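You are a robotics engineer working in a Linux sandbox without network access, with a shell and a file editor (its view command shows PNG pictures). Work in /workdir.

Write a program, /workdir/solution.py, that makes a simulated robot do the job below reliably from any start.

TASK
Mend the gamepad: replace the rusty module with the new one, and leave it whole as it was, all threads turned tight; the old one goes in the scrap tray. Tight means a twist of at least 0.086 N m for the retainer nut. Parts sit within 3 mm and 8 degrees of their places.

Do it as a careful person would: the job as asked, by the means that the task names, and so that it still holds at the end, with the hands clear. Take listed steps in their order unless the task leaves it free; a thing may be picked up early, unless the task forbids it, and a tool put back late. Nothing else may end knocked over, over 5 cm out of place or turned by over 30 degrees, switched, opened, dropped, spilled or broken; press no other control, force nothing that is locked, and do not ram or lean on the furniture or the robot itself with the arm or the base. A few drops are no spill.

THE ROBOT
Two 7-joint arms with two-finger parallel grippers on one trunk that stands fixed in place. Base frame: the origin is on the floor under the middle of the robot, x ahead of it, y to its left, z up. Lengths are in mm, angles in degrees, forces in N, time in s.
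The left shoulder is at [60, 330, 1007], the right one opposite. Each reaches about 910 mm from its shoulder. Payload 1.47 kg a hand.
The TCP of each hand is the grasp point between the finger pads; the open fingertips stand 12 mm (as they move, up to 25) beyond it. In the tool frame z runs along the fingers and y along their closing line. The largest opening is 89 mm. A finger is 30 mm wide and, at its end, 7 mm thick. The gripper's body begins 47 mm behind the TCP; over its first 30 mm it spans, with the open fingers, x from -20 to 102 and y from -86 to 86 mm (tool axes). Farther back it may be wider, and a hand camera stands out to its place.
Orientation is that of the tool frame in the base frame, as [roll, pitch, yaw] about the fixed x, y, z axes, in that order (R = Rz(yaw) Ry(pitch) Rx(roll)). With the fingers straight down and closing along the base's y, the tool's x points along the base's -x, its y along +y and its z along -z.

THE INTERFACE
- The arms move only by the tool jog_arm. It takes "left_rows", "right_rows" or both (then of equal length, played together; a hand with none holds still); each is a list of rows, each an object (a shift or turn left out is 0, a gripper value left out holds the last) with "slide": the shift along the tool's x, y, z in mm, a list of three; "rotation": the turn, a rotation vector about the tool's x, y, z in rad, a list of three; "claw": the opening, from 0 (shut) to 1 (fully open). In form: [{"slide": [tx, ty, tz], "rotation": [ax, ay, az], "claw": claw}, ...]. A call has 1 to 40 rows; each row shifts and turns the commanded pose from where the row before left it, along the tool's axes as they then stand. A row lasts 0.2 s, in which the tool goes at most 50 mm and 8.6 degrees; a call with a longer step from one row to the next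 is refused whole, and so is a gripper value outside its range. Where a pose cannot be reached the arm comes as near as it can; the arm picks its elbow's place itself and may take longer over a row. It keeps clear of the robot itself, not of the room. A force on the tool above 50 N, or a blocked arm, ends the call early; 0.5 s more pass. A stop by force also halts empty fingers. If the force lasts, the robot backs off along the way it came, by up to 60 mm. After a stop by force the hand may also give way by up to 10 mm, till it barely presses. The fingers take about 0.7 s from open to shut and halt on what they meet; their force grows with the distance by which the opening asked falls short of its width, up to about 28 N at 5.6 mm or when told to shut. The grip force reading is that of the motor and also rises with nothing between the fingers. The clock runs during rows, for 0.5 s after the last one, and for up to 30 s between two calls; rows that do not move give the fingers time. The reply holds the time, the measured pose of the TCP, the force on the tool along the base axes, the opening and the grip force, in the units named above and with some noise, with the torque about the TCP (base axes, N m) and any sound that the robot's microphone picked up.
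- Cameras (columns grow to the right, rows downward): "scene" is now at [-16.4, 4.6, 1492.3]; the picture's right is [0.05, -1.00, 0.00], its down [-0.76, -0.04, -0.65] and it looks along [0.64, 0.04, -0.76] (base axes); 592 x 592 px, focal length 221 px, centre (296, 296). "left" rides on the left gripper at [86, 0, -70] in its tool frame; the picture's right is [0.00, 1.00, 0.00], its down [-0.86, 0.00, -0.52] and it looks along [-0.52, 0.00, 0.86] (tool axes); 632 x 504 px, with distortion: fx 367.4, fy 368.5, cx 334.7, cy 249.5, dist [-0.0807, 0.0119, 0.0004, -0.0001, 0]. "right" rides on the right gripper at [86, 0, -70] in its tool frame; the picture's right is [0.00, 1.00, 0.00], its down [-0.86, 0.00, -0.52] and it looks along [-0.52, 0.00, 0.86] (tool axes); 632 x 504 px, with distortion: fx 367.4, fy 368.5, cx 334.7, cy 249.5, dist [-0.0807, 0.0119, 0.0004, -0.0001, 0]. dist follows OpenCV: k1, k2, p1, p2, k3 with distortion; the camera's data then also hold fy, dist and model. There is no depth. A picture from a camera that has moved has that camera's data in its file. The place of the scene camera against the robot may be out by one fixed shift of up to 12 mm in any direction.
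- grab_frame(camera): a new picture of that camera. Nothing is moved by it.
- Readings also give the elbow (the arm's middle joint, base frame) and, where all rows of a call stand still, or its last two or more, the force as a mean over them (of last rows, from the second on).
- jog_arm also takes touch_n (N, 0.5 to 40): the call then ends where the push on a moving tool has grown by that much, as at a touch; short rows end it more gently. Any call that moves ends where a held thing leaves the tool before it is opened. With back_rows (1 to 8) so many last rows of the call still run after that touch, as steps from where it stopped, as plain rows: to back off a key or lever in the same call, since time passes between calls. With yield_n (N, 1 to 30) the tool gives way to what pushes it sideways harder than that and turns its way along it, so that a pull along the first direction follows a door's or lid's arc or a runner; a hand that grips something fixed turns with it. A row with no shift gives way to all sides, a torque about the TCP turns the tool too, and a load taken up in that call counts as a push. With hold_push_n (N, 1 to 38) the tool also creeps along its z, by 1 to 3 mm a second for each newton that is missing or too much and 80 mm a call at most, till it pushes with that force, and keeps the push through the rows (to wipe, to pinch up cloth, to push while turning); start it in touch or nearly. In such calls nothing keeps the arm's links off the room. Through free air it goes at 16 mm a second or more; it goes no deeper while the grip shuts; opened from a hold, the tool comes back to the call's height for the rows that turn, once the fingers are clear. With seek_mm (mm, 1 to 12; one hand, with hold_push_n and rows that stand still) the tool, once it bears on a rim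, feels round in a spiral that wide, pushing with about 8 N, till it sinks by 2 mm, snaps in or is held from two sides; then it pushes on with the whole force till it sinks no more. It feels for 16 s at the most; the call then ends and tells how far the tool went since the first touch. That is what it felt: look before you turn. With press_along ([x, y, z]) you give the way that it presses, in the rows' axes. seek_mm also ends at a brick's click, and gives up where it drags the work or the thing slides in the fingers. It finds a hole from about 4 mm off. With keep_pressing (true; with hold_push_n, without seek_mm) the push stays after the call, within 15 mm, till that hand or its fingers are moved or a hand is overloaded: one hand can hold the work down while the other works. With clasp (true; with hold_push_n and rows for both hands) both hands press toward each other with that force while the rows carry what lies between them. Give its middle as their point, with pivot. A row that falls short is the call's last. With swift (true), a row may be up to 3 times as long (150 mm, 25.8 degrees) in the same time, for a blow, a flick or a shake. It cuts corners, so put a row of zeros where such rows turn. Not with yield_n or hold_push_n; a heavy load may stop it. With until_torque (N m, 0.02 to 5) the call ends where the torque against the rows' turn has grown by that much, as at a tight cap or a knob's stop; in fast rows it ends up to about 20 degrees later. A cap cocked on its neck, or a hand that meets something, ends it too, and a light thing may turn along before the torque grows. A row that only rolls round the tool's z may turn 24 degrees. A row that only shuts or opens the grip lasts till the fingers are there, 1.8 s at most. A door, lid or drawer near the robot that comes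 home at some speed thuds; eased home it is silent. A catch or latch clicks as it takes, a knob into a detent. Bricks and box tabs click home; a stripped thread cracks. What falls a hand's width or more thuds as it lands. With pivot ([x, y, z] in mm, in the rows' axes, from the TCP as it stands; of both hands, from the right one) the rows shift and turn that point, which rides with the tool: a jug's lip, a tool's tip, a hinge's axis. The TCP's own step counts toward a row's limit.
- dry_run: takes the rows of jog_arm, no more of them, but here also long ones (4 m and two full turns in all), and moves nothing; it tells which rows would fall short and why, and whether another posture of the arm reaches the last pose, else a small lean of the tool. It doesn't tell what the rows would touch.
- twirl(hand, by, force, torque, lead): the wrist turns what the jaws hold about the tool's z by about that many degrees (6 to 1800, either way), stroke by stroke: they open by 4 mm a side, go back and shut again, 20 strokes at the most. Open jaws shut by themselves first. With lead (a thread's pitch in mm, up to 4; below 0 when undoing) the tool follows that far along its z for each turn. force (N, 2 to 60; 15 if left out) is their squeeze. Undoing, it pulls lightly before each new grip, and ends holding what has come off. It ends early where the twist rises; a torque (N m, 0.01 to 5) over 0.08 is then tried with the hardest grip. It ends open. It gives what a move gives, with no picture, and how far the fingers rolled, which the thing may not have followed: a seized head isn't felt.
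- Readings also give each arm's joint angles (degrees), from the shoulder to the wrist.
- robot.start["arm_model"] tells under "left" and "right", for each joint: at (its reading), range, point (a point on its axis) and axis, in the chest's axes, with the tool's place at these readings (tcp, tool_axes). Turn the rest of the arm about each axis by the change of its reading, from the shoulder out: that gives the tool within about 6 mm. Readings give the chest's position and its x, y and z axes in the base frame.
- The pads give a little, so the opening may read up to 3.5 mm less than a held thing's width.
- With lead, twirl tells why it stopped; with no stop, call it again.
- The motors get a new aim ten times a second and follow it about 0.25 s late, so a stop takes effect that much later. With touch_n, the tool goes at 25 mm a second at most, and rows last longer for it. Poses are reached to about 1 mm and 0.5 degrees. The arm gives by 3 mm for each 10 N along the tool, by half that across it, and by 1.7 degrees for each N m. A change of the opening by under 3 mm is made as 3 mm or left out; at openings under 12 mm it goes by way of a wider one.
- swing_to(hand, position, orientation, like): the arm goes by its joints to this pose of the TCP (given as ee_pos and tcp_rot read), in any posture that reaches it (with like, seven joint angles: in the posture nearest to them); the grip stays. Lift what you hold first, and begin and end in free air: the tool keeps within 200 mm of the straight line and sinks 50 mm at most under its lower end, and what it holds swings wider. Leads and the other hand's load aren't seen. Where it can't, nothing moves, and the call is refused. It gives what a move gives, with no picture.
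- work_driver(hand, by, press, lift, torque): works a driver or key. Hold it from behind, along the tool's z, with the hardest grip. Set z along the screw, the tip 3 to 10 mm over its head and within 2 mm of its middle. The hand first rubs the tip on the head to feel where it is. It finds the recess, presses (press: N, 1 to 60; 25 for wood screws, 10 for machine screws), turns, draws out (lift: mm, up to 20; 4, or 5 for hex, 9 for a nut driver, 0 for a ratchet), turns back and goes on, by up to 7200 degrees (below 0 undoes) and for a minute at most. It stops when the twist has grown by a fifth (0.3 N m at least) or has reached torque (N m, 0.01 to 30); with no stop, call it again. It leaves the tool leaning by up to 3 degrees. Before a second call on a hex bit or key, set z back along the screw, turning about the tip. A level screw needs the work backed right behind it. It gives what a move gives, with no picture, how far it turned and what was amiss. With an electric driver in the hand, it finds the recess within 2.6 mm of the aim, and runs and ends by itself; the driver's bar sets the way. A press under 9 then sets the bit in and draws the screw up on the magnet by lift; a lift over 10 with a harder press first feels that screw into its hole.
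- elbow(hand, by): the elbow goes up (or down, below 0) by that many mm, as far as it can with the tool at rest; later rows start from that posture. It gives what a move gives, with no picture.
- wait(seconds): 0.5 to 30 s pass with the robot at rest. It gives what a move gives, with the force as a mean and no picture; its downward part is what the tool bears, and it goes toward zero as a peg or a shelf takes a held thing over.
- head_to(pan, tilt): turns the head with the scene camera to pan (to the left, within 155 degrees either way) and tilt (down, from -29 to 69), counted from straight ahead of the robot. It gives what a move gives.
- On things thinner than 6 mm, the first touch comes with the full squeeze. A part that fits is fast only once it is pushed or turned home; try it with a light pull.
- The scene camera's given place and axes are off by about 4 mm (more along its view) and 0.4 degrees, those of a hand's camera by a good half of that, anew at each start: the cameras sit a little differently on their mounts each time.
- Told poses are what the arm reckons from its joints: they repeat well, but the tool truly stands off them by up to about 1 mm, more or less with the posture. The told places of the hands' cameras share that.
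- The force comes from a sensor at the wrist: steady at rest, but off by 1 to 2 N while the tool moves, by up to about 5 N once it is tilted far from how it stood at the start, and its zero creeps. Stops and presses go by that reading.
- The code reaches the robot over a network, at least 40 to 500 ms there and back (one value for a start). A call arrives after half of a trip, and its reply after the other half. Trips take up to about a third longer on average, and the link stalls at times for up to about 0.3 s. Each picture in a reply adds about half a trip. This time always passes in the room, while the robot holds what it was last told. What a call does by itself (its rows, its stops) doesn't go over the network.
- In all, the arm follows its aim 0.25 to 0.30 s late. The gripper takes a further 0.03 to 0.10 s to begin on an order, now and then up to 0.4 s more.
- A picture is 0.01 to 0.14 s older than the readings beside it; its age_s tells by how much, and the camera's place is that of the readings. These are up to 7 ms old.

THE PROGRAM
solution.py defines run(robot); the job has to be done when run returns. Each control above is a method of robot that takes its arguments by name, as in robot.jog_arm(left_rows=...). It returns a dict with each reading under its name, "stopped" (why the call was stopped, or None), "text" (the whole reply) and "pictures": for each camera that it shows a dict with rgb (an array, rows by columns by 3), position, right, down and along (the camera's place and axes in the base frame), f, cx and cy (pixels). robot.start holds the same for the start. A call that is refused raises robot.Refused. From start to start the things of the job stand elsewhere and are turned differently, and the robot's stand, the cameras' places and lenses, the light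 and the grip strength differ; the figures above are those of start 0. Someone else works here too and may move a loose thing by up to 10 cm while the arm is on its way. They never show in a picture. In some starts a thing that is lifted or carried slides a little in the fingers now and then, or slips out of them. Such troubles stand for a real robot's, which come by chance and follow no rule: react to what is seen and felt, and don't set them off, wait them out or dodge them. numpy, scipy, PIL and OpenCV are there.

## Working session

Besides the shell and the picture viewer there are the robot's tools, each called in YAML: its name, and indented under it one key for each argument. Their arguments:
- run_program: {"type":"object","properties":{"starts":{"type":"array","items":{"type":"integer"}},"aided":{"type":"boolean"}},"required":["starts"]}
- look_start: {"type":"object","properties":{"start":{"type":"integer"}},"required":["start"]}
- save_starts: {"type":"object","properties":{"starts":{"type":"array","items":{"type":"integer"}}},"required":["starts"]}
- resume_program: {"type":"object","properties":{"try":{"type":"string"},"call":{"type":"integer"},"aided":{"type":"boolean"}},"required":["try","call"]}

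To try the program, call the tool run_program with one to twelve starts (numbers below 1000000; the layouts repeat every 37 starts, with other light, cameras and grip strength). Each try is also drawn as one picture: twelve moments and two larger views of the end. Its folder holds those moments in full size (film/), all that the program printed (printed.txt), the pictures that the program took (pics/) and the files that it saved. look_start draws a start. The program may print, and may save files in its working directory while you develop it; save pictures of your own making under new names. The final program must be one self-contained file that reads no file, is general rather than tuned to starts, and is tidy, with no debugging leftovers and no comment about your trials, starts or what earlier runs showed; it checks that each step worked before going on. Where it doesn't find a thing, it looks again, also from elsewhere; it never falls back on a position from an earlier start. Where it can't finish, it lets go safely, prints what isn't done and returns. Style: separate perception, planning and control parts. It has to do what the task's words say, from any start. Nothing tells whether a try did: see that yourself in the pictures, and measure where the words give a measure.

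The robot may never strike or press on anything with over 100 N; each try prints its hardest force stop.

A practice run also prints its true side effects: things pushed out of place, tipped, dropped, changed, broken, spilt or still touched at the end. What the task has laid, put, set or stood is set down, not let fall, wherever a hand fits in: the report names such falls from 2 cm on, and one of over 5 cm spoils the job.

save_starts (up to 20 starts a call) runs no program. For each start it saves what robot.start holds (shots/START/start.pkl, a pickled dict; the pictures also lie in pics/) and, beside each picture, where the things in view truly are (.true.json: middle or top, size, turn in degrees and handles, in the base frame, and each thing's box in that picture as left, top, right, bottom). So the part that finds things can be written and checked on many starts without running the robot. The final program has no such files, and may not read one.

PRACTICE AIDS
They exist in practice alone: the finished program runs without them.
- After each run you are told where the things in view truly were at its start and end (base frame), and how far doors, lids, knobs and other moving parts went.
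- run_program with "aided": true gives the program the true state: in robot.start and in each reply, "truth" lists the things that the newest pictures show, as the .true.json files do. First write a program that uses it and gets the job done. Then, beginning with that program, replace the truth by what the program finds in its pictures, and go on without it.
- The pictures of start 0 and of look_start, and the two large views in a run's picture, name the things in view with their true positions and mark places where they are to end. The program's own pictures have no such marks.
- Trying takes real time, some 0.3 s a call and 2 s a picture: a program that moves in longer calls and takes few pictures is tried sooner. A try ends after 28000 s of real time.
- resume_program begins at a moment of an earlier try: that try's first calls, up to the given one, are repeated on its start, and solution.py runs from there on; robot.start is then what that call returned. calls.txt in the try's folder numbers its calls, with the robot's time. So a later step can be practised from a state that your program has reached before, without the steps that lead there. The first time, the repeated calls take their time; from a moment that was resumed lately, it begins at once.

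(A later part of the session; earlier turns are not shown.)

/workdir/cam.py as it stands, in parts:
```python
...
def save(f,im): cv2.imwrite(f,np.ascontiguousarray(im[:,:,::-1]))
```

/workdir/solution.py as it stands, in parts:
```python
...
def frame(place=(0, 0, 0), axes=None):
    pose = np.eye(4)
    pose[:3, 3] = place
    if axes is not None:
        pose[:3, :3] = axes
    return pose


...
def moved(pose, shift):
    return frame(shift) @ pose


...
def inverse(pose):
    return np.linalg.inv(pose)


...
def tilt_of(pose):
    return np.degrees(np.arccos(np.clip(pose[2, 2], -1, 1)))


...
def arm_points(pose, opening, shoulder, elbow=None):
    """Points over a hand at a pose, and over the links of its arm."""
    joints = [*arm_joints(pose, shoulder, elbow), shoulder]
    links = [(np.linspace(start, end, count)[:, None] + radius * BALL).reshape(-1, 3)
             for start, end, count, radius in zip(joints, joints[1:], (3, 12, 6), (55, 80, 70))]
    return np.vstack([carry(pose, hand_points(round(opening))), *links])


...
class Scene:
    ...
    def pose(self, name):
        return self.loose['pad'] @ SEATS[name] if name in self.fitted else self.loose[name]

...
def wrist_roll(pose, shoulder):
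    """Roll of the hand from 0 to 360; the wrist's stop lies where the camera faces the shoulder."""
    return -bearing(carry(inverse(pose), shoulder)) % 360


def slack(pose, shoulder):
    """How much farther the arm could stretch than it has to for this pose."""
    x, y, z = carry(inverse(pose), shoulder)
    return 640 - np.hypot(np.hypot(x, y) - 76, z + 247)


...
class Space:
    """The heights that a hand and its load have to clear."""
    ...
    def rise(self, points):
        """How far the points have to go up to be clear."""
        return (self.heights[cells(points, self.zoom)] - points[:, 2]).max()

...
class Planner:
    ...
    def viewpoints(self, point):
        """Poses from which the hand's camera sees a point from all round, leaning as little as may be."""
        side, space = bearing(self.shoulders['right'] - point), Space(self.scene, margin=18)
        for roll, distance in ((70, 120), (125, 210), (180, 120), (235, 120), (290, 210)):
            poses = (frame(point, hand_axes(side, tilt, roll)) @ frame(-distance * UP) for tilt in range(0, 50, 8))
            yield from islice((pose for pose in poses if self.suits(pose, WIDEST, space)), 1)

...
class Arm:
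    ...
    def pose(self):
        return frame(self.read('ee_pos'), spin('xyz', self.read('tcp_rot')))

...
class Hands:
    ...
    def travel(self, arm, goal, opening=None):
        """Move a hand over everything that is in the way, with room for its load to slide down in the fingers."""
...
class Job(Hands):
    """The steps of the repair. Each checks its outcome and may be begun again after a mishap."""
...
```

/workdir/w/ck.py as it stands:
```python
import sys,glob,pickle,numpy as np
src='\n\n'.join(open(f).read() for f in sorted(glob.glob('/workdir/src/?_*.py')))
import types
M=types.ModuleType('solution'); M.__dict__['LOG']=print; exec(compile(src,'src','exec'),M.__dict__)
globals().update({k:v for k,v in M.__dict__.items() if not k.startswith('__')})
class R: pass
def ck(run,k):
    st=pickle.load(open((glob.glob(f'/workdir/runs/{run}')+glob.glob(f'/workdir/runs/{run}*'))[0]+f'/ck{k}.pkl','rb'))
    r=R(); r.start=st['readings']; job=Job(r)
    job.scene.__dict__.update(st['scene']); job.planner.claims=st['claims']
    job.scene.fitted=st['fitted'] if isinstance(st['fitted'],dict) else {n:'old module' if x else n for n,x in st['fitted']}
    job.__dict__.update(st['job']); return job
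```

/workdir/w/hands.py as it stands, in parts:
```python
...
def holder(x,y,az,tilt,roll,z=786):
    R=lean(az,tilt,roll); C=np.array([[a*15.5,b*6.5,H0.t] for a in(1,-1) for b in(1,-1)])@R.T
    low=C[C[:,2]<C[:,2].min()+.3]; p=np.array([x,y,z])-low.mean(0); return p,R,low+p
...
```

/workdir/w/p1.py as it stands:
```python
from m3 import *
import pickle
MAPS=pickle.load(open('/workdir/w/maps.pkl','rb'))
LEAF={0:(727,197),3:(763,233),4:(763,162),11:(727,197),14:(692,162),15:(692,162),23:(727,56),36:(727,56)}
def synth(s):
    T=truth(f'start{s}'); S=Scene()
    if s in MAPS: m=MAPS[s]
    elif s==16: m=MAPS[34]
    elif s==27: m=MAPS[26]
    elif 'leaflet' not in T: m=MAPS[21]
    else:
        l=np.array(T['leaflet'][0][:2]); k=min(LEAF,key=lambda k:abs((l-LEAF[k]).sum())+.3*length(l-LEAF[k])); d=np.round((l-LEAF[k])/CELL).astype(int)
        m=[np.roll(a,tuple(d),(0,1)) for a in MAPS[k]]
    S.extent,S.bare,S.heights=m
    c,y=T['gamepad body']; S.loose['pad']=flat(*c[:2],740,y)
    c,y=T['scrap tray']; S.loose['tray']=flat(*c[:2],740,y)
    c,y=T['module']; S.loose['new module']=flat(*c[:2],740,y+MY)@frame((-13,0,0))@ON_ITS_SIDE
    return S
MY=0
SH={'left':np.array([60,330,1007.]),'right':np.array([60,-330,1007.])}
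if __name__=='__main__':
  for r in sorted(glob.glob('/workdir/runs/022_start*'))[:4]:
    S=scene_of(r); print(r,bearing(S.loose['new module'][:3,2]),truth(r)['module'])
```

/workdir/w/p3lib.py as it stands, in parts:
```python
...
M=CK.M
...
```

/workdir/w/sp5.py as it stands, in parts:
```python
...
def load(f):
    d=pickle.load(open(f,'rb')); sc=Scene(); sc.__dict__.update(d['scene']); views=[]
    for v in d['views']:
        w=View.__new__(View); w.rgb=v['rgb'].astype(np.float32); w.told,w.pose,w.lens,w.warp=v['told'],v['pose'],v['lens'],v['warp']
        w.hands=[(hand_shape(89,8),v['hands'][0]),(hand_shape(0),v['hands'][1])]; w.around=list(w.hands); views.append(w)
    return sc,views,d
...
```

```bash
cd /workdir && cat src/c_see.py
```

```text
# ======================================================================================
# Perception
# ======================================================================================

COLOURS = np.array([paint[0] for paint in PAINTS.values()], float)
SPREADS = [swing ** 2 * np.outer(colour, colour) + glare ** 2 + 60 * np.eye(3)
           for colour, swing, glare in PAINTS.values()]


def edge_filters():
    """For each pair of paints, the mix of colour channels that tells them apart best."""
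    mixes, clear = np.zeros((len(COLOURS),) * 2 + (3,)), np.zeros((len(COLOURS),) * 2, bool)
    for a, b in np.ndindex(clear.shape):
        if a != b and PAINT['unsure'] not in (a, b):
            mix = np.linalg.solve(SPREADS[a] + SPREADS[b], COLOURS[a] - COLOURS[b])
            contrast = mix @ (COLOURS[a] - COLOURS[b])
            mixes[a, b], clear[a, b] = mix / contrast, contrast > 3
    return mixes, clear


MIXES, CLEAR = edge_filters()


class View:
    """One picture with its camera; `hands` and `around` list (shape, pose) of what else it shows."""

    def __init__(self, picture, hands=(), gain=1.0):
        self.rgb = np.asarray(picture['rgb'], np.float32) * np.float32(gain)
        axes = np.c_[picture['right'], picture['down'], picture['along']]
        self.told = frame(picture['position'], Rotation.from_matrix(axes).as_matrix())
        self.pose = self.told
        self.lens = np.array([[picture['f'], 0, picture['cx']],
                              [0, picture.get('fy', picture['f']), picture['cy']], [0, 0, 1.0]])
        self.warp = np.array(picture.get('dist', np.zeros(5)), float)
        self.hands, self.around = list(hands), list(hands)

    def mount(self, error):
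        """Apply the camera's mounting error: a shift and a turn in its own axes."""
        self.pose = self.told @ frame(error[:3], Rotation.from_rotvec(np.radians(error[3:])).as_matrix())
        return self

    @property
    def eye(self):
        return self.pose[:3, 3]

    def project(self, points):
        local = (np.asarray(points, float) - self.eye) @ self.pose[:3, :3]
        x, y = (np.clip(local[..., k] / np.maximum(local[..., 2], 1e-3), -2, 2) for k in (0, 1))
        k1, k2, p1, p2, k3 = self.warp
        r = x * x + y * y
        gain = 1 + r * (k1 + r * (k2 + r * k3))
        bent = np.stack([x * gain + 2 * p1 * x * y + p2 * (r + 2 * x * x),
                         y * gain + 2 * p2 * x * y + p1 * (r + 2 * y * y)], -1)
        return bent * np.diag(self.lens)[:2] + self.lens[:2, 2]

    def rays(self, pixels):
        plane = cv2.undistortPoints(np.asarray(pixels, float).reshape(-1, 1, 2), self.lens, self.warp)
        rays = np.c_[plane.reshape(-1, 2), np.ones(len(plane))] @ self.pose[:3, :3].T
        return rays / np.linalg.norm(rays, axis=1, keepdims=True)

    def holds(self, pixels, margin=4):
        size = np.array(self.rgb.shape[1::-1])
        return ((pixels > margin) & (pixels < size - 1 - margin)).all(-1)

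    def sample(self, pixels, image=None):
        grid = np.asarray(pixels, np.float32).reshape(len(pixels), -1, 2)
        values = cv2.remap(self.rgb if image is None else image, grid, None, cv2.INTER_LINEAR,
                           borderMode=cv2.BORDER_REPLICATE)
        return values.reshape(pixels.shape[:-1] + values.shape[2:])

    def cast(self, things, rays):
        depth, paint = np.full(len(rays), np.inf), np.full(len(rays), PAINT['wood'])
        for shape, pose in things:
            own_depth, own_paint = shape.cast(carry(inverse(pose), self.eye), rays @ pose[:3, :3])
            nearer = own_depth < depth
            depth[nearer], paint[nearer] = own_depth[nearer], own_paint[nearer]
        return depth, paint

    def covered(self, things, margin):
        """Mask of the pixels that the things cover, grown by a margin."""
        mask = np.zeros(self.rgb.shape[:2], np.uint8)
        for shape, pose in things:
            for low, high, _, _ in shape.solids:
                points = carry(pose, np.vstack([low, high]))
                if ((points - self.eye) @ self.pose[:3, 2] > 5).all():
                    cv2.fillConvexPoly(mask, cv2.convexHull(self.project(points).round().astype(np.int32)), 1)
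        return cv2.dilate(mask, np.ones((2 * margin + 1,) * 2, np.uint8)) > 0

    def on_level(self, pixels, height):
        rays = self.rays(pixels)
        return self.eye + rays * (height - self.eye[2]) / np.minimum(rays[:, 2:], -0.05)

    def surfaces(self):
        """Masks of bare wood and of paper; the carpet is told from wood by its pile."""
        red, green, blue = np.log(cv2.GaussianBlur(self.rgb, (0, 0), 1.5) + 5).transpose(2, 0, 1)
        shade = np.log(self.rgb.mean(2) + 5)
        ripple = np.abs(cv2.GaussianBlur(shade, (0, 0), 1.3) - cv2.GaussianBlur(shade, (0, 0), 3))
        smooth = cv2.medianBlur(np.clip(ripple * 4000, 0, 255).astype(np.uint8), 15) < 65
        plain = smooth & (np.abs(red - 2 * green + blue) < 0.22)
        return plain & (red - blue > 0.38) & (red > np.log(55)), (red - blue < 0.25) & (green > np.log(90))

    @cached_property
    def paints(self):
        """The likeliest paint of each pixel."""
        names = [number for name, number in PAINT.items() if name not in ('cream', 'mirror', 'unsure')]
        rgb = cv2.GaussianBlur(self.rgb, (0, 0), 0.8)
        costs = [(((rgb - COLOURS[k]) @ np.linalg.inv(SPREADS[k])) * (rgb - COLOURS[k])).sum(2)
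                 + np.linalg.slogdet(SPREADS[k])[1] for k in names]
        paints = np.take(names, np.argmin(costs, 0))
        return np.where(paints == PAINT['shade'], PAINT['wood'], paints)


class Edges:
    """The edges that a shape at a pose should show in a view, and where they are really seen."""

    def __init__(self, view, shape, pose, most=900):
        self.view = view
        points, tangents = shape.contour(carry(inverse(pose), view.eye))
        points, tangents = points[::1 + len(points) // most], tangents[::1 + len(points) // most]
        pixels = view.project(carry(pose, points))
        along = view.project(carry(pose, points + 0.2 * tangents)) - pixels
        normals = along[:, ::-1] * (1, -1) / (np.linalg.norm(along, axis=1, keepdims=True) + 1e-9)
        probes = pixels[:, None] + np.array([-2.2, -0.3, 0.3, 2.2])[:, None] * normals[:, None]
        depth, paint = view.cast(view.around + [(shape, pose)], view.rays(probes))
        depth, paint = depth.reshape(-1, 4), paint.reshape(-1, 4)
        own = np.linalg.norm(carry(pose, points) - view.eye, axis=1)
        keep = (view.holds(pixels) & CLEAR[paint[:, 2], paint[:, 1]]
                & (paint[:, 0] == paint[:, 1]) & (paint[:, 2] == paint[:, 3])
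                & (depth[:, 1:3].max(1) > own - 0.6))
        self.points, self.normals = points[keep], normals[keep]
        self.mixes = MIXES[paint[keep, 2], paint[keep, 1]]

    def __len__(self):
        return len(self.points)

    def scores(self, pose, shifts, gap):
        """How well the picture shows these edges with the shape shifted by each of the shifts."""
        pixels = self.view.project(carry(pose, self.points) + shifts[:, None])
        step = self.view.sample(pixels + gap * self.normals) - self.view.sample(pixels - gap * self.normals)
        return (np.clip((step * self.mixes).sum(-1), -0.3, 0.8) * self.view.holds(pixels)).mean(1)

    def seek(self, pose, reach):
        """Look along each normal, `reach` pixels either way, for the best edge."""
        pixels = self.view.project(carry(pose, self.points))
        offsets = np.arange(-reach - 3, reach + 3.01, 0.5)
        profile = self.view.sample(pixels[:, None] + offsets[:, None] * self.normals[:, None])
        slope = ndimage.gaussian_filter1d((profile * self.mixes[:, None]).sum(-1), 1.8, order=1) * 2
        peak = (slope[:, 1:-1] >= slope[:, :-2]) & (slope[:, 1:-1] > slope[:, 2:])
        merit = peak * np.minimum(slope[:, 1:-1], 0.25) * np.exp(-(offsets[1:-1] / reach) ** 2)
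        best, rows = merit.argmax(1) + 1, np.arange(len(pixels))
        before, at, after = (slope[rows, best + k] for k in (-1, 0, 1))
        fine = np.clip(0.25 * (before - after) / np.minimum(before - 2 * at + after, -1e-6), -0.5, 0.5)
        self.found = pixels + (offsets[best] + fine)[:, None] * self.normals
        self.weights = np.clip((at - 0.04) / 0.08, 0, 1) * peak[rows, best - 1]

    def misses(self, pose):
        return ((self.view.project(carry(pose, self.points)) - self.found) * self.normals).sum(1)

    def agreeing(self, pose):
        return (np.abs(self.misses(pose)) < 1.0) & (self.weights > 0.3)


def nudged(pose, change):
    """The pose shifted by x, y, turned about the upright, then raised and tipped, as far as given."""
    x, y, yaw, z, roll, pitch = np.r_[change, np.zeros(6 - len(change))]
    turn = Rotation.from_rotvec(np.radians([roll, pitch, yaw])).as_matrix()
    return frame(pose[:3, 3] + (x, y, z), turn @ pose[:3, :3])


def refine(views, shape, pose, freedoms=3, reaches=(5, 3, 2)):
    """Fit a shape's edges in the views; gives the pose and the share of its edges that were seen."""
    for reach in reaches:
        sets = [edges for edges in (Edges(view, shape, pose) for view in views) if len(edges)]
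        if sum(map(len, sets)) < 12:
            return pose, 0.0
        for edges in sets:
            edges.seek(pose, reach)

        def misses(change):
            trial = nudged(pose, change)
            return np.concatenate([edges.misses(trial) * edges.weights for edges in sets] + [0.05 * change])

        pose = nudged(pose, least_squares(misses, np.zeros(freedoms), loss='cauchy', f_scale=reach / 4).x)
    return pose, float(np.concatenate([edges.agreeing(pose) for edges in sets]).mean())


def sweep(view, shape, pose, span, step):
    """The best-matching pose on a level grid round a guess, with its score."""
    edges = Edges(view, shape, pose, 350)
    if len(edges) < 12:
        return pose, 0.0
    ticks = np.arange(-np.ceil(span / step), np.ceil(span / step) + 1) * step
    shifts = np.array([(x, y, 0) for x in ticks for y in ticks])
    scores = edges.scores(pose, shifts, max(2.0, 0.7 * step * view.lens[0, 0] / length(pose[:3, 3] - view.eye)))
    return moved(pose, shifts[scores.argmax()]), scores.max()


def candidates(view, shape, rest, paint, symmetry, allowed):
    """Fits (merit, pose, share) of the shape, resting as in `rest`, where the view shows its paint, lit or shaded."""
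    centre = carry(rest, shape.centre(paint))
    size = view.lens[0, 0] * shape.radius / (view.eye[2] - centre[2])
    shaded = 'board' if paint == 'green' else paint
    mask = np.isin(view.paints, (PAINT[paint], PAINT[shaded])) & ~view.covered(view.around, 2)
    _, _, stats, pixels = cv2.connectedComponentsWithStats(mask.astype(np.uint8))
    areas, places = stats[:, cv2.CC_STAT_AREA] / size ** 2, view.on_level(np.nan_to_num(pixels), centre[2])
    likely = (areas > (0.02 if paint == 'green' else 0.15)) & (areas < 5) & allowed[cells(places)]
    step = np.clip(shape.radius / 16, 1.5, 5)
    turns = np.arange(0, symmetry or 1, min(15, 700 / shape.radius))
    for blob in [k for k in np.argsort(-areas) if k and likely[k]][:3]:
        pose, score = max((sweep(view, shape, flat(*places[blob], turn) @ moved(rest, -centre), 7 * step, step)
                           for turn in turns), key=lambda found: found[1])
        if score > 0.2:
            pose, share = refine([view], shape, pose, reaches=(8, 5, 3, 2))
            yield score + share, pose, share


VAGUE = [PAINT['mirror'], PAINT['unsure']]
LIKENESS = np.eye(len(PAINTS))
for one, other in (('black', 'grey'), ('grey', 'steel'), ('green', 'board'), ('brass', 'rust'), ('cream', 'steel')):
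    LIKENESS[PAINT[one], PAINT[other]] = LIKENESS[PAINT[other], PAINT[one]] = 0.6


class Leftover:
    """For a coarse grid of a view's rays, how much better each paint would explain them than the known things do."""

    def __init__(self, view, scene, step=4):
        seen = view.paints[::step, ::step]
        self.view, self.step, self.size = view, step, seen.shape
        pixels = np.indices(self.size)[::-1].reshape(2, -1).T * step
        self.rays = view.rays(pixels)
        self.depth, known = view.cast(view.around, self.rays)
        known[np.isinf(self.depth) & ~scene.bare[cells(view.on_level(pixels, scene.top))]] = PAINT['unsure']
        explained = np.where(np.isin(known, VAGUE), 0.8, LIKENESS[seen.ravel(), known])[:, None]
        self.gains = LIKENESS[seen.ravel()] - explained
        self.gains[:, VAGUE] = 0.5 * (1 - explained)

    def votes(self, shape, points):
        """How much unexplained paint of the shape shows round each of the points."""
        clues = self.gains[:, np.setdiff1d(shape.paints, VAGUE)].max(1).clip(0).reshape(self.size)
        pixels = self.view.project(points)
        blur = 5 * self.view.lens[0, 0] / (self.view.eye[2] - points[..., 2].mean()) / self.step
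        nodes = np.moveaxis(pixels[..., ::-1], -1, 0) / self.step
        return self.view.holds(pixels) * ndimage.map_coordinates(ndimage.gaussian_filter(clues, blur), nodes, order=1)

    def near(self, point, radius):
        """A few hundred of the rays that pass near a point, with their depths and gains."""
        picks = np.flatnonzero(np.linalg.norm(np.cross(self.rays, point - self.view.eye), axis=1) < radius)
        picks = np.random.default_rng(0).permutation(picks)[:600]
        return self.view, self.rays[picks], self.depth[picks], self.gains[picks]


def tumbled(samples, shape, point, floor):
    """The pose in any attitude near a point that best explains the samples of the views."""
    def posed(guess):
        return frame(point + guess[:3], Rotation.from_rotvec(guess[3:]).as_matrix()) @ frame(-shape.middle)

    def misfit(guess):
        pose = posed(guess)
        return 10 * max(0.0, floor - 1 - carry(pose, shape.corners)[:, 2].min()) - explains(samples, shape, pose)[0].sum()

    span = 0.7 * shape.radius + 4
    return posed(differential_evolution(misfit, [(-span, span)] * 2 + [(-16, 16)] + [(-np.pi, np.pi)] * 3,
                                        maxiter=70, popsize=12, seed=0, polish=False).x)


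def explains(samples, shape, pose):
    """The gains of the sampled rays that would meet a shape at this pose, and the paints that they would meet."""
    found = []
    for view, rays, depth, gains in samples:
        own, paint = view.cast([(shape, pose)], rays)
        found.append(np.c_[gains[np.arange(len(own)), paint], paint][own < depth + 3])
    return np.vstack(found).T


def merit(leftovers, shape, pose):
    """How much of a shape's paint at this pose is otherwise unexplained, plus how many of its edges show; up to 2."""
    gains, paints = explains([one.near(carry(pose, shape.middle), shape.radius) for one in leftovers], shape, pose)
    gains, agreeing = gains[~np.isin(paints, VAGUE)], [np.empty(0)]
    for edges in filter(len, (Edges(one.view, shape, pose) for one in leftovers)):
        edges.seek(pose, 2)
        agreeing.append(edges.agreeing(pose))
    return gains.sum() / (len(gains) + 15) + np.concatenate(agreeing).sum() / (sum(map(len, agreeing)) + 40)


MOUNT_ERRORS = np.array([2.5, 2.5, 4.0, 0.25, 0.25, 0.25])


def calibrate(views, shape, pose, mount):
    """Fit the camera's mounting error together with the pose of a shape seen from several sides."""
    for reach in (12, 8, 5, 3, 2):
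        sets = [Edges(view.mount(mount), shape, pose, 600) for view in views]
        for edges in sets:
            edges.seek(pose, reach)

        def misses(guess):
            trial = nudged(pose, guess[6:])
            for view in views:
                view.mount(guess[:6])
            prior = np.tile(0.1 * guess[:6] / MOUNT_ERRORS, 400)
            return np.concatenate([edges.misses(trial) * edges.weights for edges in sets] + [prior])

        best = least_squares(misses, np.r_[mount, 0, 0, 0], loss='cauchy', f_scale=reach / 4).x
        mount, pose = best[:6], nudged(pose, best[6:])
    for view in views:
        view.mount(mount)
    return mount, pose, min(edges.agreeing(pose).mean() for edges in sets)


CELL, CORNER, CELLS = 4.0, np.array([100.0, -700.0]), (260, 320)
LEAFLET_WIDTH, LEAFLET_HEIGHT = 420.0, 270.0


def cells(points, zoom=1):
    """Indices into the maps of the bench."""
    index = np.clip(((points[..., :2] - CORNER) / CELL * zoom + 0.5).astype(int), 0, np.multiply(CELLS, zoom) - 1)
    return index[..., 0], index[..., 1]


def filled(mask):
    points = cv2.convexHull(cv2.findNonZero(mask.astype(np.uint8)))
    return cv2.fillConvexPoly(np.zeros(mask.shape, np.uint8), points, 1) > 0


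def grown(image, radius):
    size = 2 * int(round(radius / CELL)) + 1
    return cv2.dilate(image.astype(np.float32), cv2.getStructuringElement(cv2.MORPH_ELLIPSE, (size, size)))


def map_bench(views, top, things=()):
    """Maps of the bench: its extent, where it is bare, and the height of the leaflets on it."""
    places = np.dstack([np.indices(CELLS).transpose(1, 2, 0) * CELL + CORNER, np.full(CELLS, top)])
    seen, wood, paper = np.zeros((3,) + CELLS)
    for view in views:
        pixels = view.project(places)
        layers = view.sample(pixels, np.dstack([*view.surfaces(), view.covered(view.around, 10)]).astype(np.float32))
        shown = view.holds(pixels) & (layers[..., 2] < 0.5)
        seen, wood, paper = seen + shown, wood + shown * layers[..., 0], paper + shown * layers[..., 1]
    labels, _ = ndimage.label(ndimage.binary_opening(wood > 0.4 * seen, iterations=3))
    if not labels.any():
        raise Trouble('no bench is in sight')
    extent = labels == 1 + np.bincount(labels.ravel())[1:].argmax()
    for shape, pose in things:
        extent[cells(carry(pose, shape.corners))] = True
    extent = filled(extent)
    bare = extent & ~ndimage.binary_opening((seen > 0) & (wood < 0.5), iterations=1)
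    labels, _ = ndimage.label(ndimage.binary_opening(paper > 0.6 * seen, iterations=1) & ~extent)
    beside = np.isin(labels, np.setdiff1d(labels[grown(extent, 30) > 0], 0))
    labels, count = ndimage.label(grown(beside, 20))
    tall = np.zeros(CELLS, bool)
    for label in range(1, count + 1):
        if (beside & (labels == label)).sum() * CELL ** 2 > 3000:
            tall |= filled(beside & (labels == label))
    return extent, bare, stand_heights(places, extent, tall)


def stand_heights(places, extent, tall):
    """The job's leaflet stands first in its row and leans well back; the others may show their steep backs."""
    depth, nearest = ndimage.distance_transform_edt(~extent, CELL, return_indices=True)
    feet = extent & (grown(tall, 16) > 0)
    if not feet.any():
        return np.zeros(CELLS)
    own = np.linalg.norm(places[tuple(nearest)] - max(places[feet], key=lambda foot: foot[1] - foot[0]), axis=2) < LEAFLET_WIDTH
    return (tall & feet[tuple(nearest)]) * np.minimum(LEAFLET_HEIGHT, depth * np.where(own, 2.0, 4.5))


class Scene:
    """What is believed about the things on the bench, kept up to date from the views."""

    def __init__(self):
        self.top, self.mount, self.gain = 740.0, np.zeros(6), np.ones(3, np.float32)
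        self.extent, self.bare, self.heights = np.ones(CELLS, bool), np.ones(CELLS, bool), np.zeros(CELLS)
        self.fitted = {seat: seat for seat in SEATS}
        self.loose = {}

    def shape(self, name, pose=None):
        if name == 'pad':
            return assembly(tuple(self.fitted.items()))
        pose = self.loose.get(name, np.eye(4)) if pose is None else pose
        return LYING_MODULE if name == 'new module' and pose[2, 0] < -0.9 else KINDS[kind(name)][0]

    def pose(self, name):
        return self.loose['pad'] @ SEATS[name] if name in self.fitted else self.loose[name]

    def loosen(self, seat):
        """Note that the part of this seat is no longer fast in it; gives its name."""
        pose, name = self.pose(seat), self.fitted.pop(seat)
        self.loose[name] = pose
        return name

    def fit(self, name, seat):
        self.fitted[seat] = name
        del self.loose[name]

    def seat_under(self, name):
        """The empty seat that a loose part is sitting in, or None."""
        part = inverse(self.pose('pad')) @ self.pose(name)
        return next((seat for seat, pose in SEATS.items() if seat not in self.fitted and name.endswith(kind(seat))
                     and apart(part, pose)[0] < PROUD[kind(seat)] + 1.5 and tilt_of(part) < 20), None)

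    def stands(self, name):
        """Whether a loose thing stands upright on the bench itself."""
        return tilt_of(self.loose[name]) < 2 and abs(self.loose[name][2, 3] - self.top) < 1

    def in_tray(self, name):
        middle = carry(inverse(self.pose('tray')) @ self.pose(name), self.shape(name).middle)
        return bool((np.abs(middle) < (46, 31, 30)).all())

    def things(self, *but):
        return [(self.shape(name), pose) for name, pose in self.loose.items() if name not in but]

    def stage(self, views, *but):
        for view in views:
            view.around = view.hands + self.things(*but)

    def balance(self, views):
        """Take the colour cast and the brightness roughly from all that is seen, then from the wood of the bench."""
        for rough in (True, False):
            wood = np.vstack([view.rgb[view.surfaces()[0] | rough] for view in views])
            change = np.float32(COLOURS[PAINT['wood']] / np.median(wood, 0) if len(wood) else 1)
            self.gain = self.gain * change
            for view in views:
                view.rgb *= change

    def chart(self, views):
        self.stage(views)
        self.extent, self.bare, self.heights = map_bench(views, self.top, self.things())

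    def level(self, top):
        self.loose = {name: moved(pose, (top - self.top) * UP) for name, pose in self.loose.items()}
        self.top = top

    def track(self, view, name):
        """Update a thing that is at or near its known place; tells whether the view shows it there."""
        self.stage([view], name)
        shape, known = self.shape(name), self.loose[name]
        freedoms = 3 if self.mount.any() else 4
        pose, share = refine([view], shape, known, freedoms)
        if share < 0.7 or apart(pose, known)[0] > 1.5:
            other = refine([view], shape, sweep(view, shape, known, 14, 1.5)[0], freedoms, (8, 5, 3, 2))
            pose, share = max((pose, share), other, key=lambda found: found[1])
        # The turn of a round thing does not show, nor does that of the rusty module, which is as brown as the bench.
        if name == 'old module' or not KINDS[kind(name)][2]:
            pose = frame(pose[:3, 3], known[:3, :3])
        return self.accept(name, moved(pose, (known - pose)[2, 3] * UP), share)

    def sag(self, view, name):
        """By how much a carried thing is seen to hang lower than it is believed to."""
        pose, share = refine([view], self.shape(name), self.loose[name], 6, (12, 8, 5, 3, 2))
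        return (self.loose[name] - pose)[2, 3] * (share > 0.5)

    def rest_fits(self, views, name):
        """Fits (merit, pose, share) of a thing that rests anywhere on the bench in the views."""
        self.stage(views, name)
        _, paint, symmetry = KINDS[kind(name)]
        paint = 'board' if name == 'pad' and 'shell' not in self.fitted else paint
        rests = [(np.eye(4), symmetry)] + [(ON_ITS_SIDE, 360)] * name.endswith('module')
        allowed = (grown(self.extent, 40) > 0) & (self.heights < 60)
        return [fit for rest, symmetry in rests for view in views
                for fit in candidates(view, self.shape(name, rest), moved(rest, self.top * UP), paint, symmetry, allowed)]

    def search(self, views, name):
        found = self.rest_fits(views, name)
        return bool(found) and self.accept(name, *max(found, key=lambda fit: fit[0])[1:])

    def recognise(self, view, name):
        return name in self.loose and self.track(view, name) or self.search([view], name)

    def polish(self, views, but):
        """Bring the places of all things but one up to date."""
        for name in [name for name in self.loose if name != but]:
            self.stage(views, name, but)
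            pose, share = refine(views, self.shape(name), self.loose[name], reaches=(10, 5, 3, 2))
            if share > 0.6 and apart(pose, self.loose[name])[0] < 12:
                self.loose[name] = pose

    def leftovers(self, views, name):
        """What the views show besides the other things."""
        self.polish(views, name)
        self.stage(views, name)
        return [Leftover(view, self) for view in views]

    def clues(self, leftovers, name):
        """The few points over the bench where several views show paint of a lost part."""
        spots = np.argwhere((grown(self.bare, 8) > 0) & (self.heights < 20)) * CELL + CORNER
        points = np.vstack([np.c_[spots, np.full(len(spots), self.top + height)] for height in range(4, 64, 5)])
        votes = np.sort([leftover.votes(self.shape(name), points) for leftover in leftovers], 0)[-4:-1].sum(0)
        least = max(0.1, 0.5 * votes.max())
        for _ in range(3):
            if votes.max() > least:
                yield points[votes.argmax()]
                votes[np.linalg.norm(points - points[votes.argmax()], axis=1) < self.shape(name).radius + 25] = 0

    def guesses(self, views, leftovers, name):
        """Poses that a lost part may have: its last one, at rest on the bench, or in any attitude and on top of anything."""
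        shape = KINDS[kind(name)][0]
        yield self.loose[name]
        for _, pose, _ in sorted(self.rest_fits(views, name), key=lambda fit: -fit[0])[:4]:
            yield pose
        for point in self.clues(leftovers, name):
            pose = tumbled([one.near(point, 1.7 * shape.radius + 4) for one in leftovers], shape, point, self.top)
            yield from (pose, overturned(shape, pose))

    def spot(self, views, name):
        """Look in views from all round for a part that may have fallen anyhow; tells whether they show it."""
        leftovers, best = self.leftovers(views, name), (0.8, None)
        for guess in self.guesses(views, leftovers, name):
            for bonus, pose in self.variants(views, name, guess):
                best = max(best, (bonus + merit(leftovers, self.shape(name, pose), pose), pose), key=lambda fit: fit[0])
                LOG('      spot', name, carry(pose, self.shape(name).middle).round(), round(tilt_of(pose)), bonus, round(merit(leftovers, self.shape(name, pose), pose), 2))
            if best[0] > 1.55:
                break
        if best[1] is not None:
            self.loose[name] = self.cross_way_up(views, best[1]) if name == 'cross' else best[1]
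        return best[1] is not None

    def cross_way_up(self, views, pose):
        """Only its dark socket tells the cross's underside; on its side, it is taken to face as it did before."""
        spots = carry(pose, np.c_[[0, 7, -7, 0, 0], [0, 0, 0, 7, -7], np.full(5, 10)])
        shades = np.array([view.sample(view.project(spots)).mean(1) for view in views])
        socket = np.median(shades[:, 0] / np.median(shades[:, 1:], 1)) < 0.6
        wrong = socket if tilt_of(pose) < 50 else pose[:3, 2] @ self.loose['cross'][:3, 2] < 0
        return overturned(CROSS, pose) if wrong else pose

    def variants(self, views, name, pose):
        """A guess as it is, fitted freely, and fitted flat on the bench, each with a bonus for being likely."""
        shape = KINDS[kind(name)][0]
        if name in ('bar', 'nut', 'cross') and pose[2, 2] < 0:
            pose = overturned(shape, pose)
        pose = min((pose @ turn for turn in turns(name)),
                   key=lambda pose: (round(pose[2, 0], 1), apart(pose, self.loose[name])[1]))
        free = refine(views, self.shape(name, pose), pose, 6, (8, 5, 3, 2))[0]
        yield from ((0, pose), (0, free))
        rest = ON_ITS_SIDE if name.endswith('module') and tilt_of(free) > 45 else np.eye(4)
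        level = flat(0, 0, self.top, bearing(free[:3, :3] @ rest[0, :3])) @ rest
        shift = carry(free, shape.middle) - carry(level, shape.middle)
        if abs(shift[2]) < 5 and apart(level, free)[1] < 30:
            yield 0.15, refine(views, self.shape(name, level), moved(level, shift * (1, 1, 0)))[0]

    def accept(self, name, pose, share):
        """Take over a good fit; a poor one may still confirm that a thing is where it was believed to be."""
        confirmed = share > 0.2 and name in self.loose and apart(pose, self.loose[name])[0] < 2
        if share > 0.45:
            self.loose[name] = pose
        return share > 0.45 or confirmed
```

```bash
cd /workdir && cat w/p3lib.py; cat > w/r129.py <<'EOF'
import sys,pickle,json,time,importlib.util
import numpy as np
spec=importlib.util.spec_from_file_location('M','/workdir/solution.py'); M=importlib.util.module_from_spec(spec); spec.loader.exec_module(M)
st=pickle.load(open('/workdir/runs/071_start129/ck3.pkl','rb'))
j=json.load(open('/workdir/runs/070_start129/pics/063_right.json'))
cam=M.frame(j['position'],M.Rotation.from_matrix(np.c_[j['right'],j['down'],j['along']]).as_matrix())
tool=cam@M.inverse(M.CAMERA)
class R: start=st['readings']; Refused=Exception
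job=M.Job(R); job.scene.__dict__.update(st['scene']); job.scene.fitted=st['fitted']
w=job.worker; sh=w.shoulder
print('tool',tool.round(2),'slack',M.slack(tool,sh),'roll',M.wrist_roll(tool,sh), 'top',job.scene.top)
print({n:p[:3,3].round() for n,p in job.scene.loose.items()})
for dz in (0,max(0,job.scene.top+125-tool[2,3])):
  t=M.moved(tool,dz*M.UP)
  job.readings['right_ee_pos']=t[:3,3]; job.readings['right_tcp_rot']=M.Rotation.from_matrix(t[:3,:3]).as_euler('xyz',degrees=True)
  q=list(job.readings['right_joint angles']); q[6]=M.wrist_roll(t,sh)-175; job.readings['right_joint angles']=q; job.readings['right_width']=30
  w.go=lambda *s,**k: print('   go',[(p[:3,3].round().tolist()) for p in s]); w.raise_elbow=lambda x:None
  for m in (18,10,4): print('  start rise',m,[M.Space(job.scene,[],job.holder.points,m,50).rise(M.arm_points(t,o,sh)).round(1) for o in (30,89)])
  for place in ((812,-82),job.scene.pose('pad')[:2,3]):
    for g in job.planner.viewpoints(np.array([*place,job.scene.top+18])):
        print(dz,'goal',g[:3,3].round(),'slack',round(M.slack(g,sh)),'roll',round(M.wrist_roll(g,sh)),'tilt',round(180-M.tilt_of(g)))
        try: job.travel(w,g,89.)
        except M.Trouble as e: print('   ',e)
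EOF
python3 w/r129.py
```

```text
"""whole job, kinematics only"""
from p1 import *
import ck as CK
M=CK.M
base=CK.ck('047_start16',3).readings
M.LOG=lambda *a:None
class MArm(M.Arm):
    def put(s,p):
        old=s.pose; s.readings[s.side+'_ee_pos']=p[:3,3].copy(); s.readings[s.side+'_tcp_rot']=Rotation.from_matrix(p[:3,:3]).as_euler('xyz',degrees=True)
        s.readings[s.side+'_elbow']=arm_joints(p,s.shoulder)[2]; q=list(s.readings[s.side+'_joint angles']); q[6]=M.wrist_roll(p,s.shoulder)-175; s.readings[s.side+'_joint angles']=q; s.readings['stopped']=None
    def play(s,rows,**k):
        p=s.pose; ST['rows']+=len(rows)
        for r in rows:
            p=p@frame(r.get('slide',(0,0,0)),Rotation.from_rotvec(r.get('rotation',(0,0,0))).as_matrix())
            if 'claw' in r: s.readings[s.side+'_width']=r['claw']*89
            sl=M.slack(p,s.shoulder)
            if sl<ST['slack'][0]: ST['slack']=(round(sl),ST['step'],s.side)
            o=ST['job'].holder if s.side=='right' else ST['job'].worker
            g=M.forearm_gap(arm_joints(p,s.shoulder),arm_joints(o.pose,o.shoulder))
            if g<ST['gap'][0]: ST['gap']=(round(g),ST['step'],s.side)
            ST['z']=max(ST['z'],(round(p[2,3]),ST['step'],s.side)) if ST['step']>1 and s.side=='right' else ST['z']
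        s.put(p)
    def lower(s,goal,beyond=0.,slow=3.): s.put(goal); return beyond>0
    def press(s,f=0): s.pressing=-UP; s.sounds='snap'
    def let_up(s):
        if s.pressing is not None: s.pressing=None; s.shift(10*UP)
    def pull(s,l): s.shift(6*UP); return True
    def raise_elbow(s,w): pass
    def swing(s,g): s.put(g)
    def tug(s): return True
class MJob(M.Job):
    def look(s): s.follow_load()
    def locate(s,n): return True
    def check_load(s): pass
    def find(s,n): list(s.look_round(*carry(s.scene.pose(n),s.scene.shape(n).middle)[:2]))
    def take(s,name,grip):
        s.worker.put(s.scene.pose(name)@grip.pose); s.readings['right_width']=grip.width; s.load=M.Load(name,inverse(grip.pose),grip)
    def set_down(s,pose):
        n=s.load.name; super().set_down(pose); p=s.scene.loose[n]
        if tilt_of(p)<60 and n!='old module': s.scene.loose[n]=flat(*p[:2,3],s.scene.top,yaw_of(p))
    def survey(s):
        s.holder.put(s.RESTS['left']); s.readings['left_width']=0; list(s.overview())
    def gauge(s):
        g=s.planner.bare_spot(); s.travel(s.worker,moved(g,40*UP),0); list(s.look_round(*carry(s.scene.pose('pad'),(0,10,0))[:2])); s.home=s.scene.pose('pad')
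    def unscrew(s):
        s.send_holder_home(); s.take('nut',s.reach_for('nut',lambda:s.nut_grip(-135,28))); s.worker.play(M.rolling(-270)); s.scene.loose['pad']=s.scene.loose['pad']@flat(0,9,0,TURN)@flat(0,-9,0); s.loosened('nut'); s.lift_off(s.worker.pose); s.park()
    def screw_on(s):
        s.offer('nut','nut'); s.seated('nut'); s.reach_for('nut',lambda:s.nut_grip(135,29))
    def move_pad(s,p,w=(12,8)):
        if w[0]<2: ST['note']='REPLACED'
        super().move_pad(p,w)
    def find_rust(s):
        s.travel(s.worker,moved(s.scene.pose('pad')@SEATS['bar']@grip_for('bar').pose,90*UP),89); s.rusty=RUSTY; s.scene.fitted[RUSTY]='old module'; s.planner.to_pull={RUSTY}
M.Arm=MArm; M.Scene.track=lambda s,v,n:True
TURN=7 if 'T' in sys.argv else 3 if 't' in sys.argv else 0
RUSTY='right module' if 'R' in sys.argv else 'left module'
tool [[ 9.0000e-01 -2.9000e-01  3.3000e-01  7.9886e+02]
 [-2.7000e-01 -9.6000e-01 -1.0000e-01 -7.7770e+01]
 [ 3.4000e-01 -0.0000e+00 -9.4000e-01  8.2748e+02]
 [ 0.0000e+00  0.0000e+00  0.0000e+00  1.0000e+00]] slack -1.1132485447229783 roll 220.50162027251775 top 739.7
{'pad': array([605., -67., 740.]), 'tray': array([515., 146., 740.]), 'new module': array([793., -77., 750.])}
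  start rise 18 [np.float64(57.7), np.float64(126.8)]
  start rise 10 [np.float64(19.1), np.float64(109.2)]
  start rise 4 [np.float64(-6.4), np.float64(96.8)]
0 goal [766. -97. 867.] slack 64 roll 70 tilt 24
    no clear way was found
0 goal [ 731. -109.  950.] slack 86 roll 125 tilt 24
    no clear way was found
0 goal [766. -97. 867.] slack 64 roll 180 tilt 24
    no clear way was found
0 goal [766. -97. 867.] slack 64 roll 235 tilt 24
    no clear way was found
0 goal [ 731. -109.  950.] slack 86 roll 290 tilt 24
    no clear way was found
0 goal [605. -67. 878.] slack 98 roll 70 tilt 0
    no clear way was found
0 goal [605. -67. 968.] slack 72 roll 125 tilt 0
    no clear way was found
0 goal [605. -67. 878.] slack 98 roll 180 tilt 0
    no clear way was found
0 goal [605. -67. 878.] slack 98 roll 235 tilt 0
    no clear way was found
0 goal [605. -67. 968.] slack 72 roll 290 tilt 0
    no clear way was found
  start rise 18 [np.float64(20.5), np.float64(89.6)]
  start rise 10 [np.float64(-18.1), np.float64(71.9)]
  start rise 4 [np.float64(-43.6), np.float64(59.6)]
37.21646762628188 goal [766. -97. 867.] slack 64 roll 70 tilt 24
    no clear way was found
37.21646762628188 goal [ 731. -109.  950.] slack 86 roll 125 tilt 24
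    no clear way was found
37.21646762628188 goal [766. -97. 867.] slack 64 roll 180 tilt 24
    no clear way was found
37.21646762628188 goal [766. -97. 867.] slack 64 roll 235 tilt 24
    no clear way was found
37.21646762628188 goal [ 731. -109.  950.] slack 86 roll 290 tilt 24
    no clear way was found
37.21646762628188 goal [605. -67. 878.] slack 98 roll 70 tilt 0
    no clear way was found
37.21646762628188 goal [605. -67. 968.] slack 72 roll 125 tilt 0
    no clear way was found
37.21646762628188 goal [605. -67. 878.] slack 98 roll 180 tilt 0
    no clear way was found
37.21646762628188 goal [605. -67. 878.] slack 98 roll 235 tilt 0
    no clear way was found
37.21646762628188 goal [605. -67. 968.] slack 72 roll 290 tilt 0
    no clear way was found
```

```bash
cd /workdir && cat w/seq.py; python3 w/seq.py runs/070_start134 | tail -32;  python3 w/seq.py runs/070_start135 | tail -24; cat runs/070_start134/printed.txt runs/070_start135/printed.txt
```

```text
import sys,glob,json
from PIL import Image,ImageDraw
d=sys.argv[1]; fs=sorted(glob.glob(f'/workdir/runs/{d}/pics/*right.png'))
if len(sys.argv)==2:
    calls=[l.split()[:2] for l in open(f'/workdir/runs/{d}/calls.txt') if 'grab_frame' in l]
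    print(len(fs),len(calls))
    print(*[f"{k}:c{calls[k-(len(fs)-len(calls))][0]}{[round(x) for x in json.load(open(f[:-4]+'.json'))['position']]}".replace(' ','') for k,f in enumerate(fs) if k>len(fs)-26])
else:
    ks=list(map(int,sys.argv[2:])); W,H=316,252
    im=Image.new('RGB',(4*W,H*((len(ks)+3)//4)))
    for n,k in enumerate(ks):
        p=Image.open(fs[k]).convert('RGB').resize((W,H)); ImageDraw.Draw(p).text((4,4),str(k),fill='yellow'); im.paste(p,(n%4*W,n//4*H))
    im.save('/workdir/v/seq.png')
Mishap: the shell has slid in the fingers.
Mishap: the right cap is not in its seat.
The gamepad is mended, and the rusty module lies in the scrap tray.
Mishap: the left cap is not in its seat.
The gamepad is mended, and the rusty module lies in the scrap tray.Traceback (most recent call last):
  File "/workdir/w/seq.py", line 5, in <module>
    calls=[l.split()[:2] for l in open(f'/workdir/runs/{d}/calls.txt') if 'grab_frame' in l]
                                  ~~~~^^^^^^^^^^^^^^^^^^^^^^^^^^^^^^^^
FileNotFoundError: [Errno 2] No such file or directory: '/workdir/runs/runs/070_start134/calls.txt'
Traceback (most recent call last):
  File "/workdir/w/seq.py", line 5, in <module>
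    calls=[l.split()[:2] for l in open(f'/workdir/runs/{d}/calls.txt') if 'grab_frame' in l]
                                  ~~~~^^^^^^^^^^^^^^^^^^^^^^^^^^^^^^^^
FileNotFoundError: [Errno 2] No such file or directory: '/workdir/runs/runs/070_start135/calls.txt'
```

```bash
cd /workdir && python3 w/seq.py 070_start134;  python3 w/seq.py 070_start135
```

```text
90 89
65:c500[798,-194,934] 66:c508[797,-194,941] 67:c521[738,-480,891] 68:c527[698,-384,938] 69:c535[698,-384,948] 70:c541[633,-197,947] 71:c543[635,-227,948] 72:c545[714,-232,1039] 73:c547[753,-303,948] 74:c549[721,-374,948] 75:c551[642,-388,1038] 76:c553[669,-374,935] 77:c562[544,-154,948] 78:c564[623,-150,1039] 79:c566[673,-210,948] 80:c568[650,-288,948] 81:c570[575,-313,1038] 82:c572[560,-310,892] 83:c577[694,-388,939] 84:c584[693,-388,948] 85:c597[627,-462,891] 86:c602[766,-209,939] 87:c611[768,-209,947] 88:c624[658,-359,903] 89:c632[756,-235,902]
75 74
50:c320[596,-32,920] 51:c329[497,66,921] 52:c435[770,30,924] 53:c442[486,85,957] 54:c454[595,-32,930] 55:c467[777,-102,888] 56:c473[639,180,935] 57:c481[642,180,940] 58:c494[756,-183,892] 59:c501[649,-34,938] 60:c508[650,-36,948] 61:c521[704,-17,890] 62:c526[620,157,938] 63:c533[621,157,948] 64:c539[501,98,948] 65:c541[503,128,948] 66:c543[541,144,1042] 67:c545[644,137,948] 68:c547[660,58,948] 69:c549[574,-24,1032] 70:c551[689,-68,891] 71:c556[620,156,939] 72:c563[620,158,948] 73:c577[584,97,938] 74:c586[716,84,937]
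```

```bash
cd /workdir && python3 w/seq.py 070_start134 65 66 67 68 69 70 73 76 && cp v/seq.png v/s1.png && python3 w/seq.py 070_start135 59 60 61 62 63 64 67 70 && python3 -c "
from PIL import Image
a=Image.open('v/s1.png');b=Image.open('v/seq.png');c=Image.new('RGB',(a.width,a.height+b.height));c.paste(a,(0,0));c.paste(b,(0,a.height));c.save('v/seq.png')"
```

```text
(no output)
```

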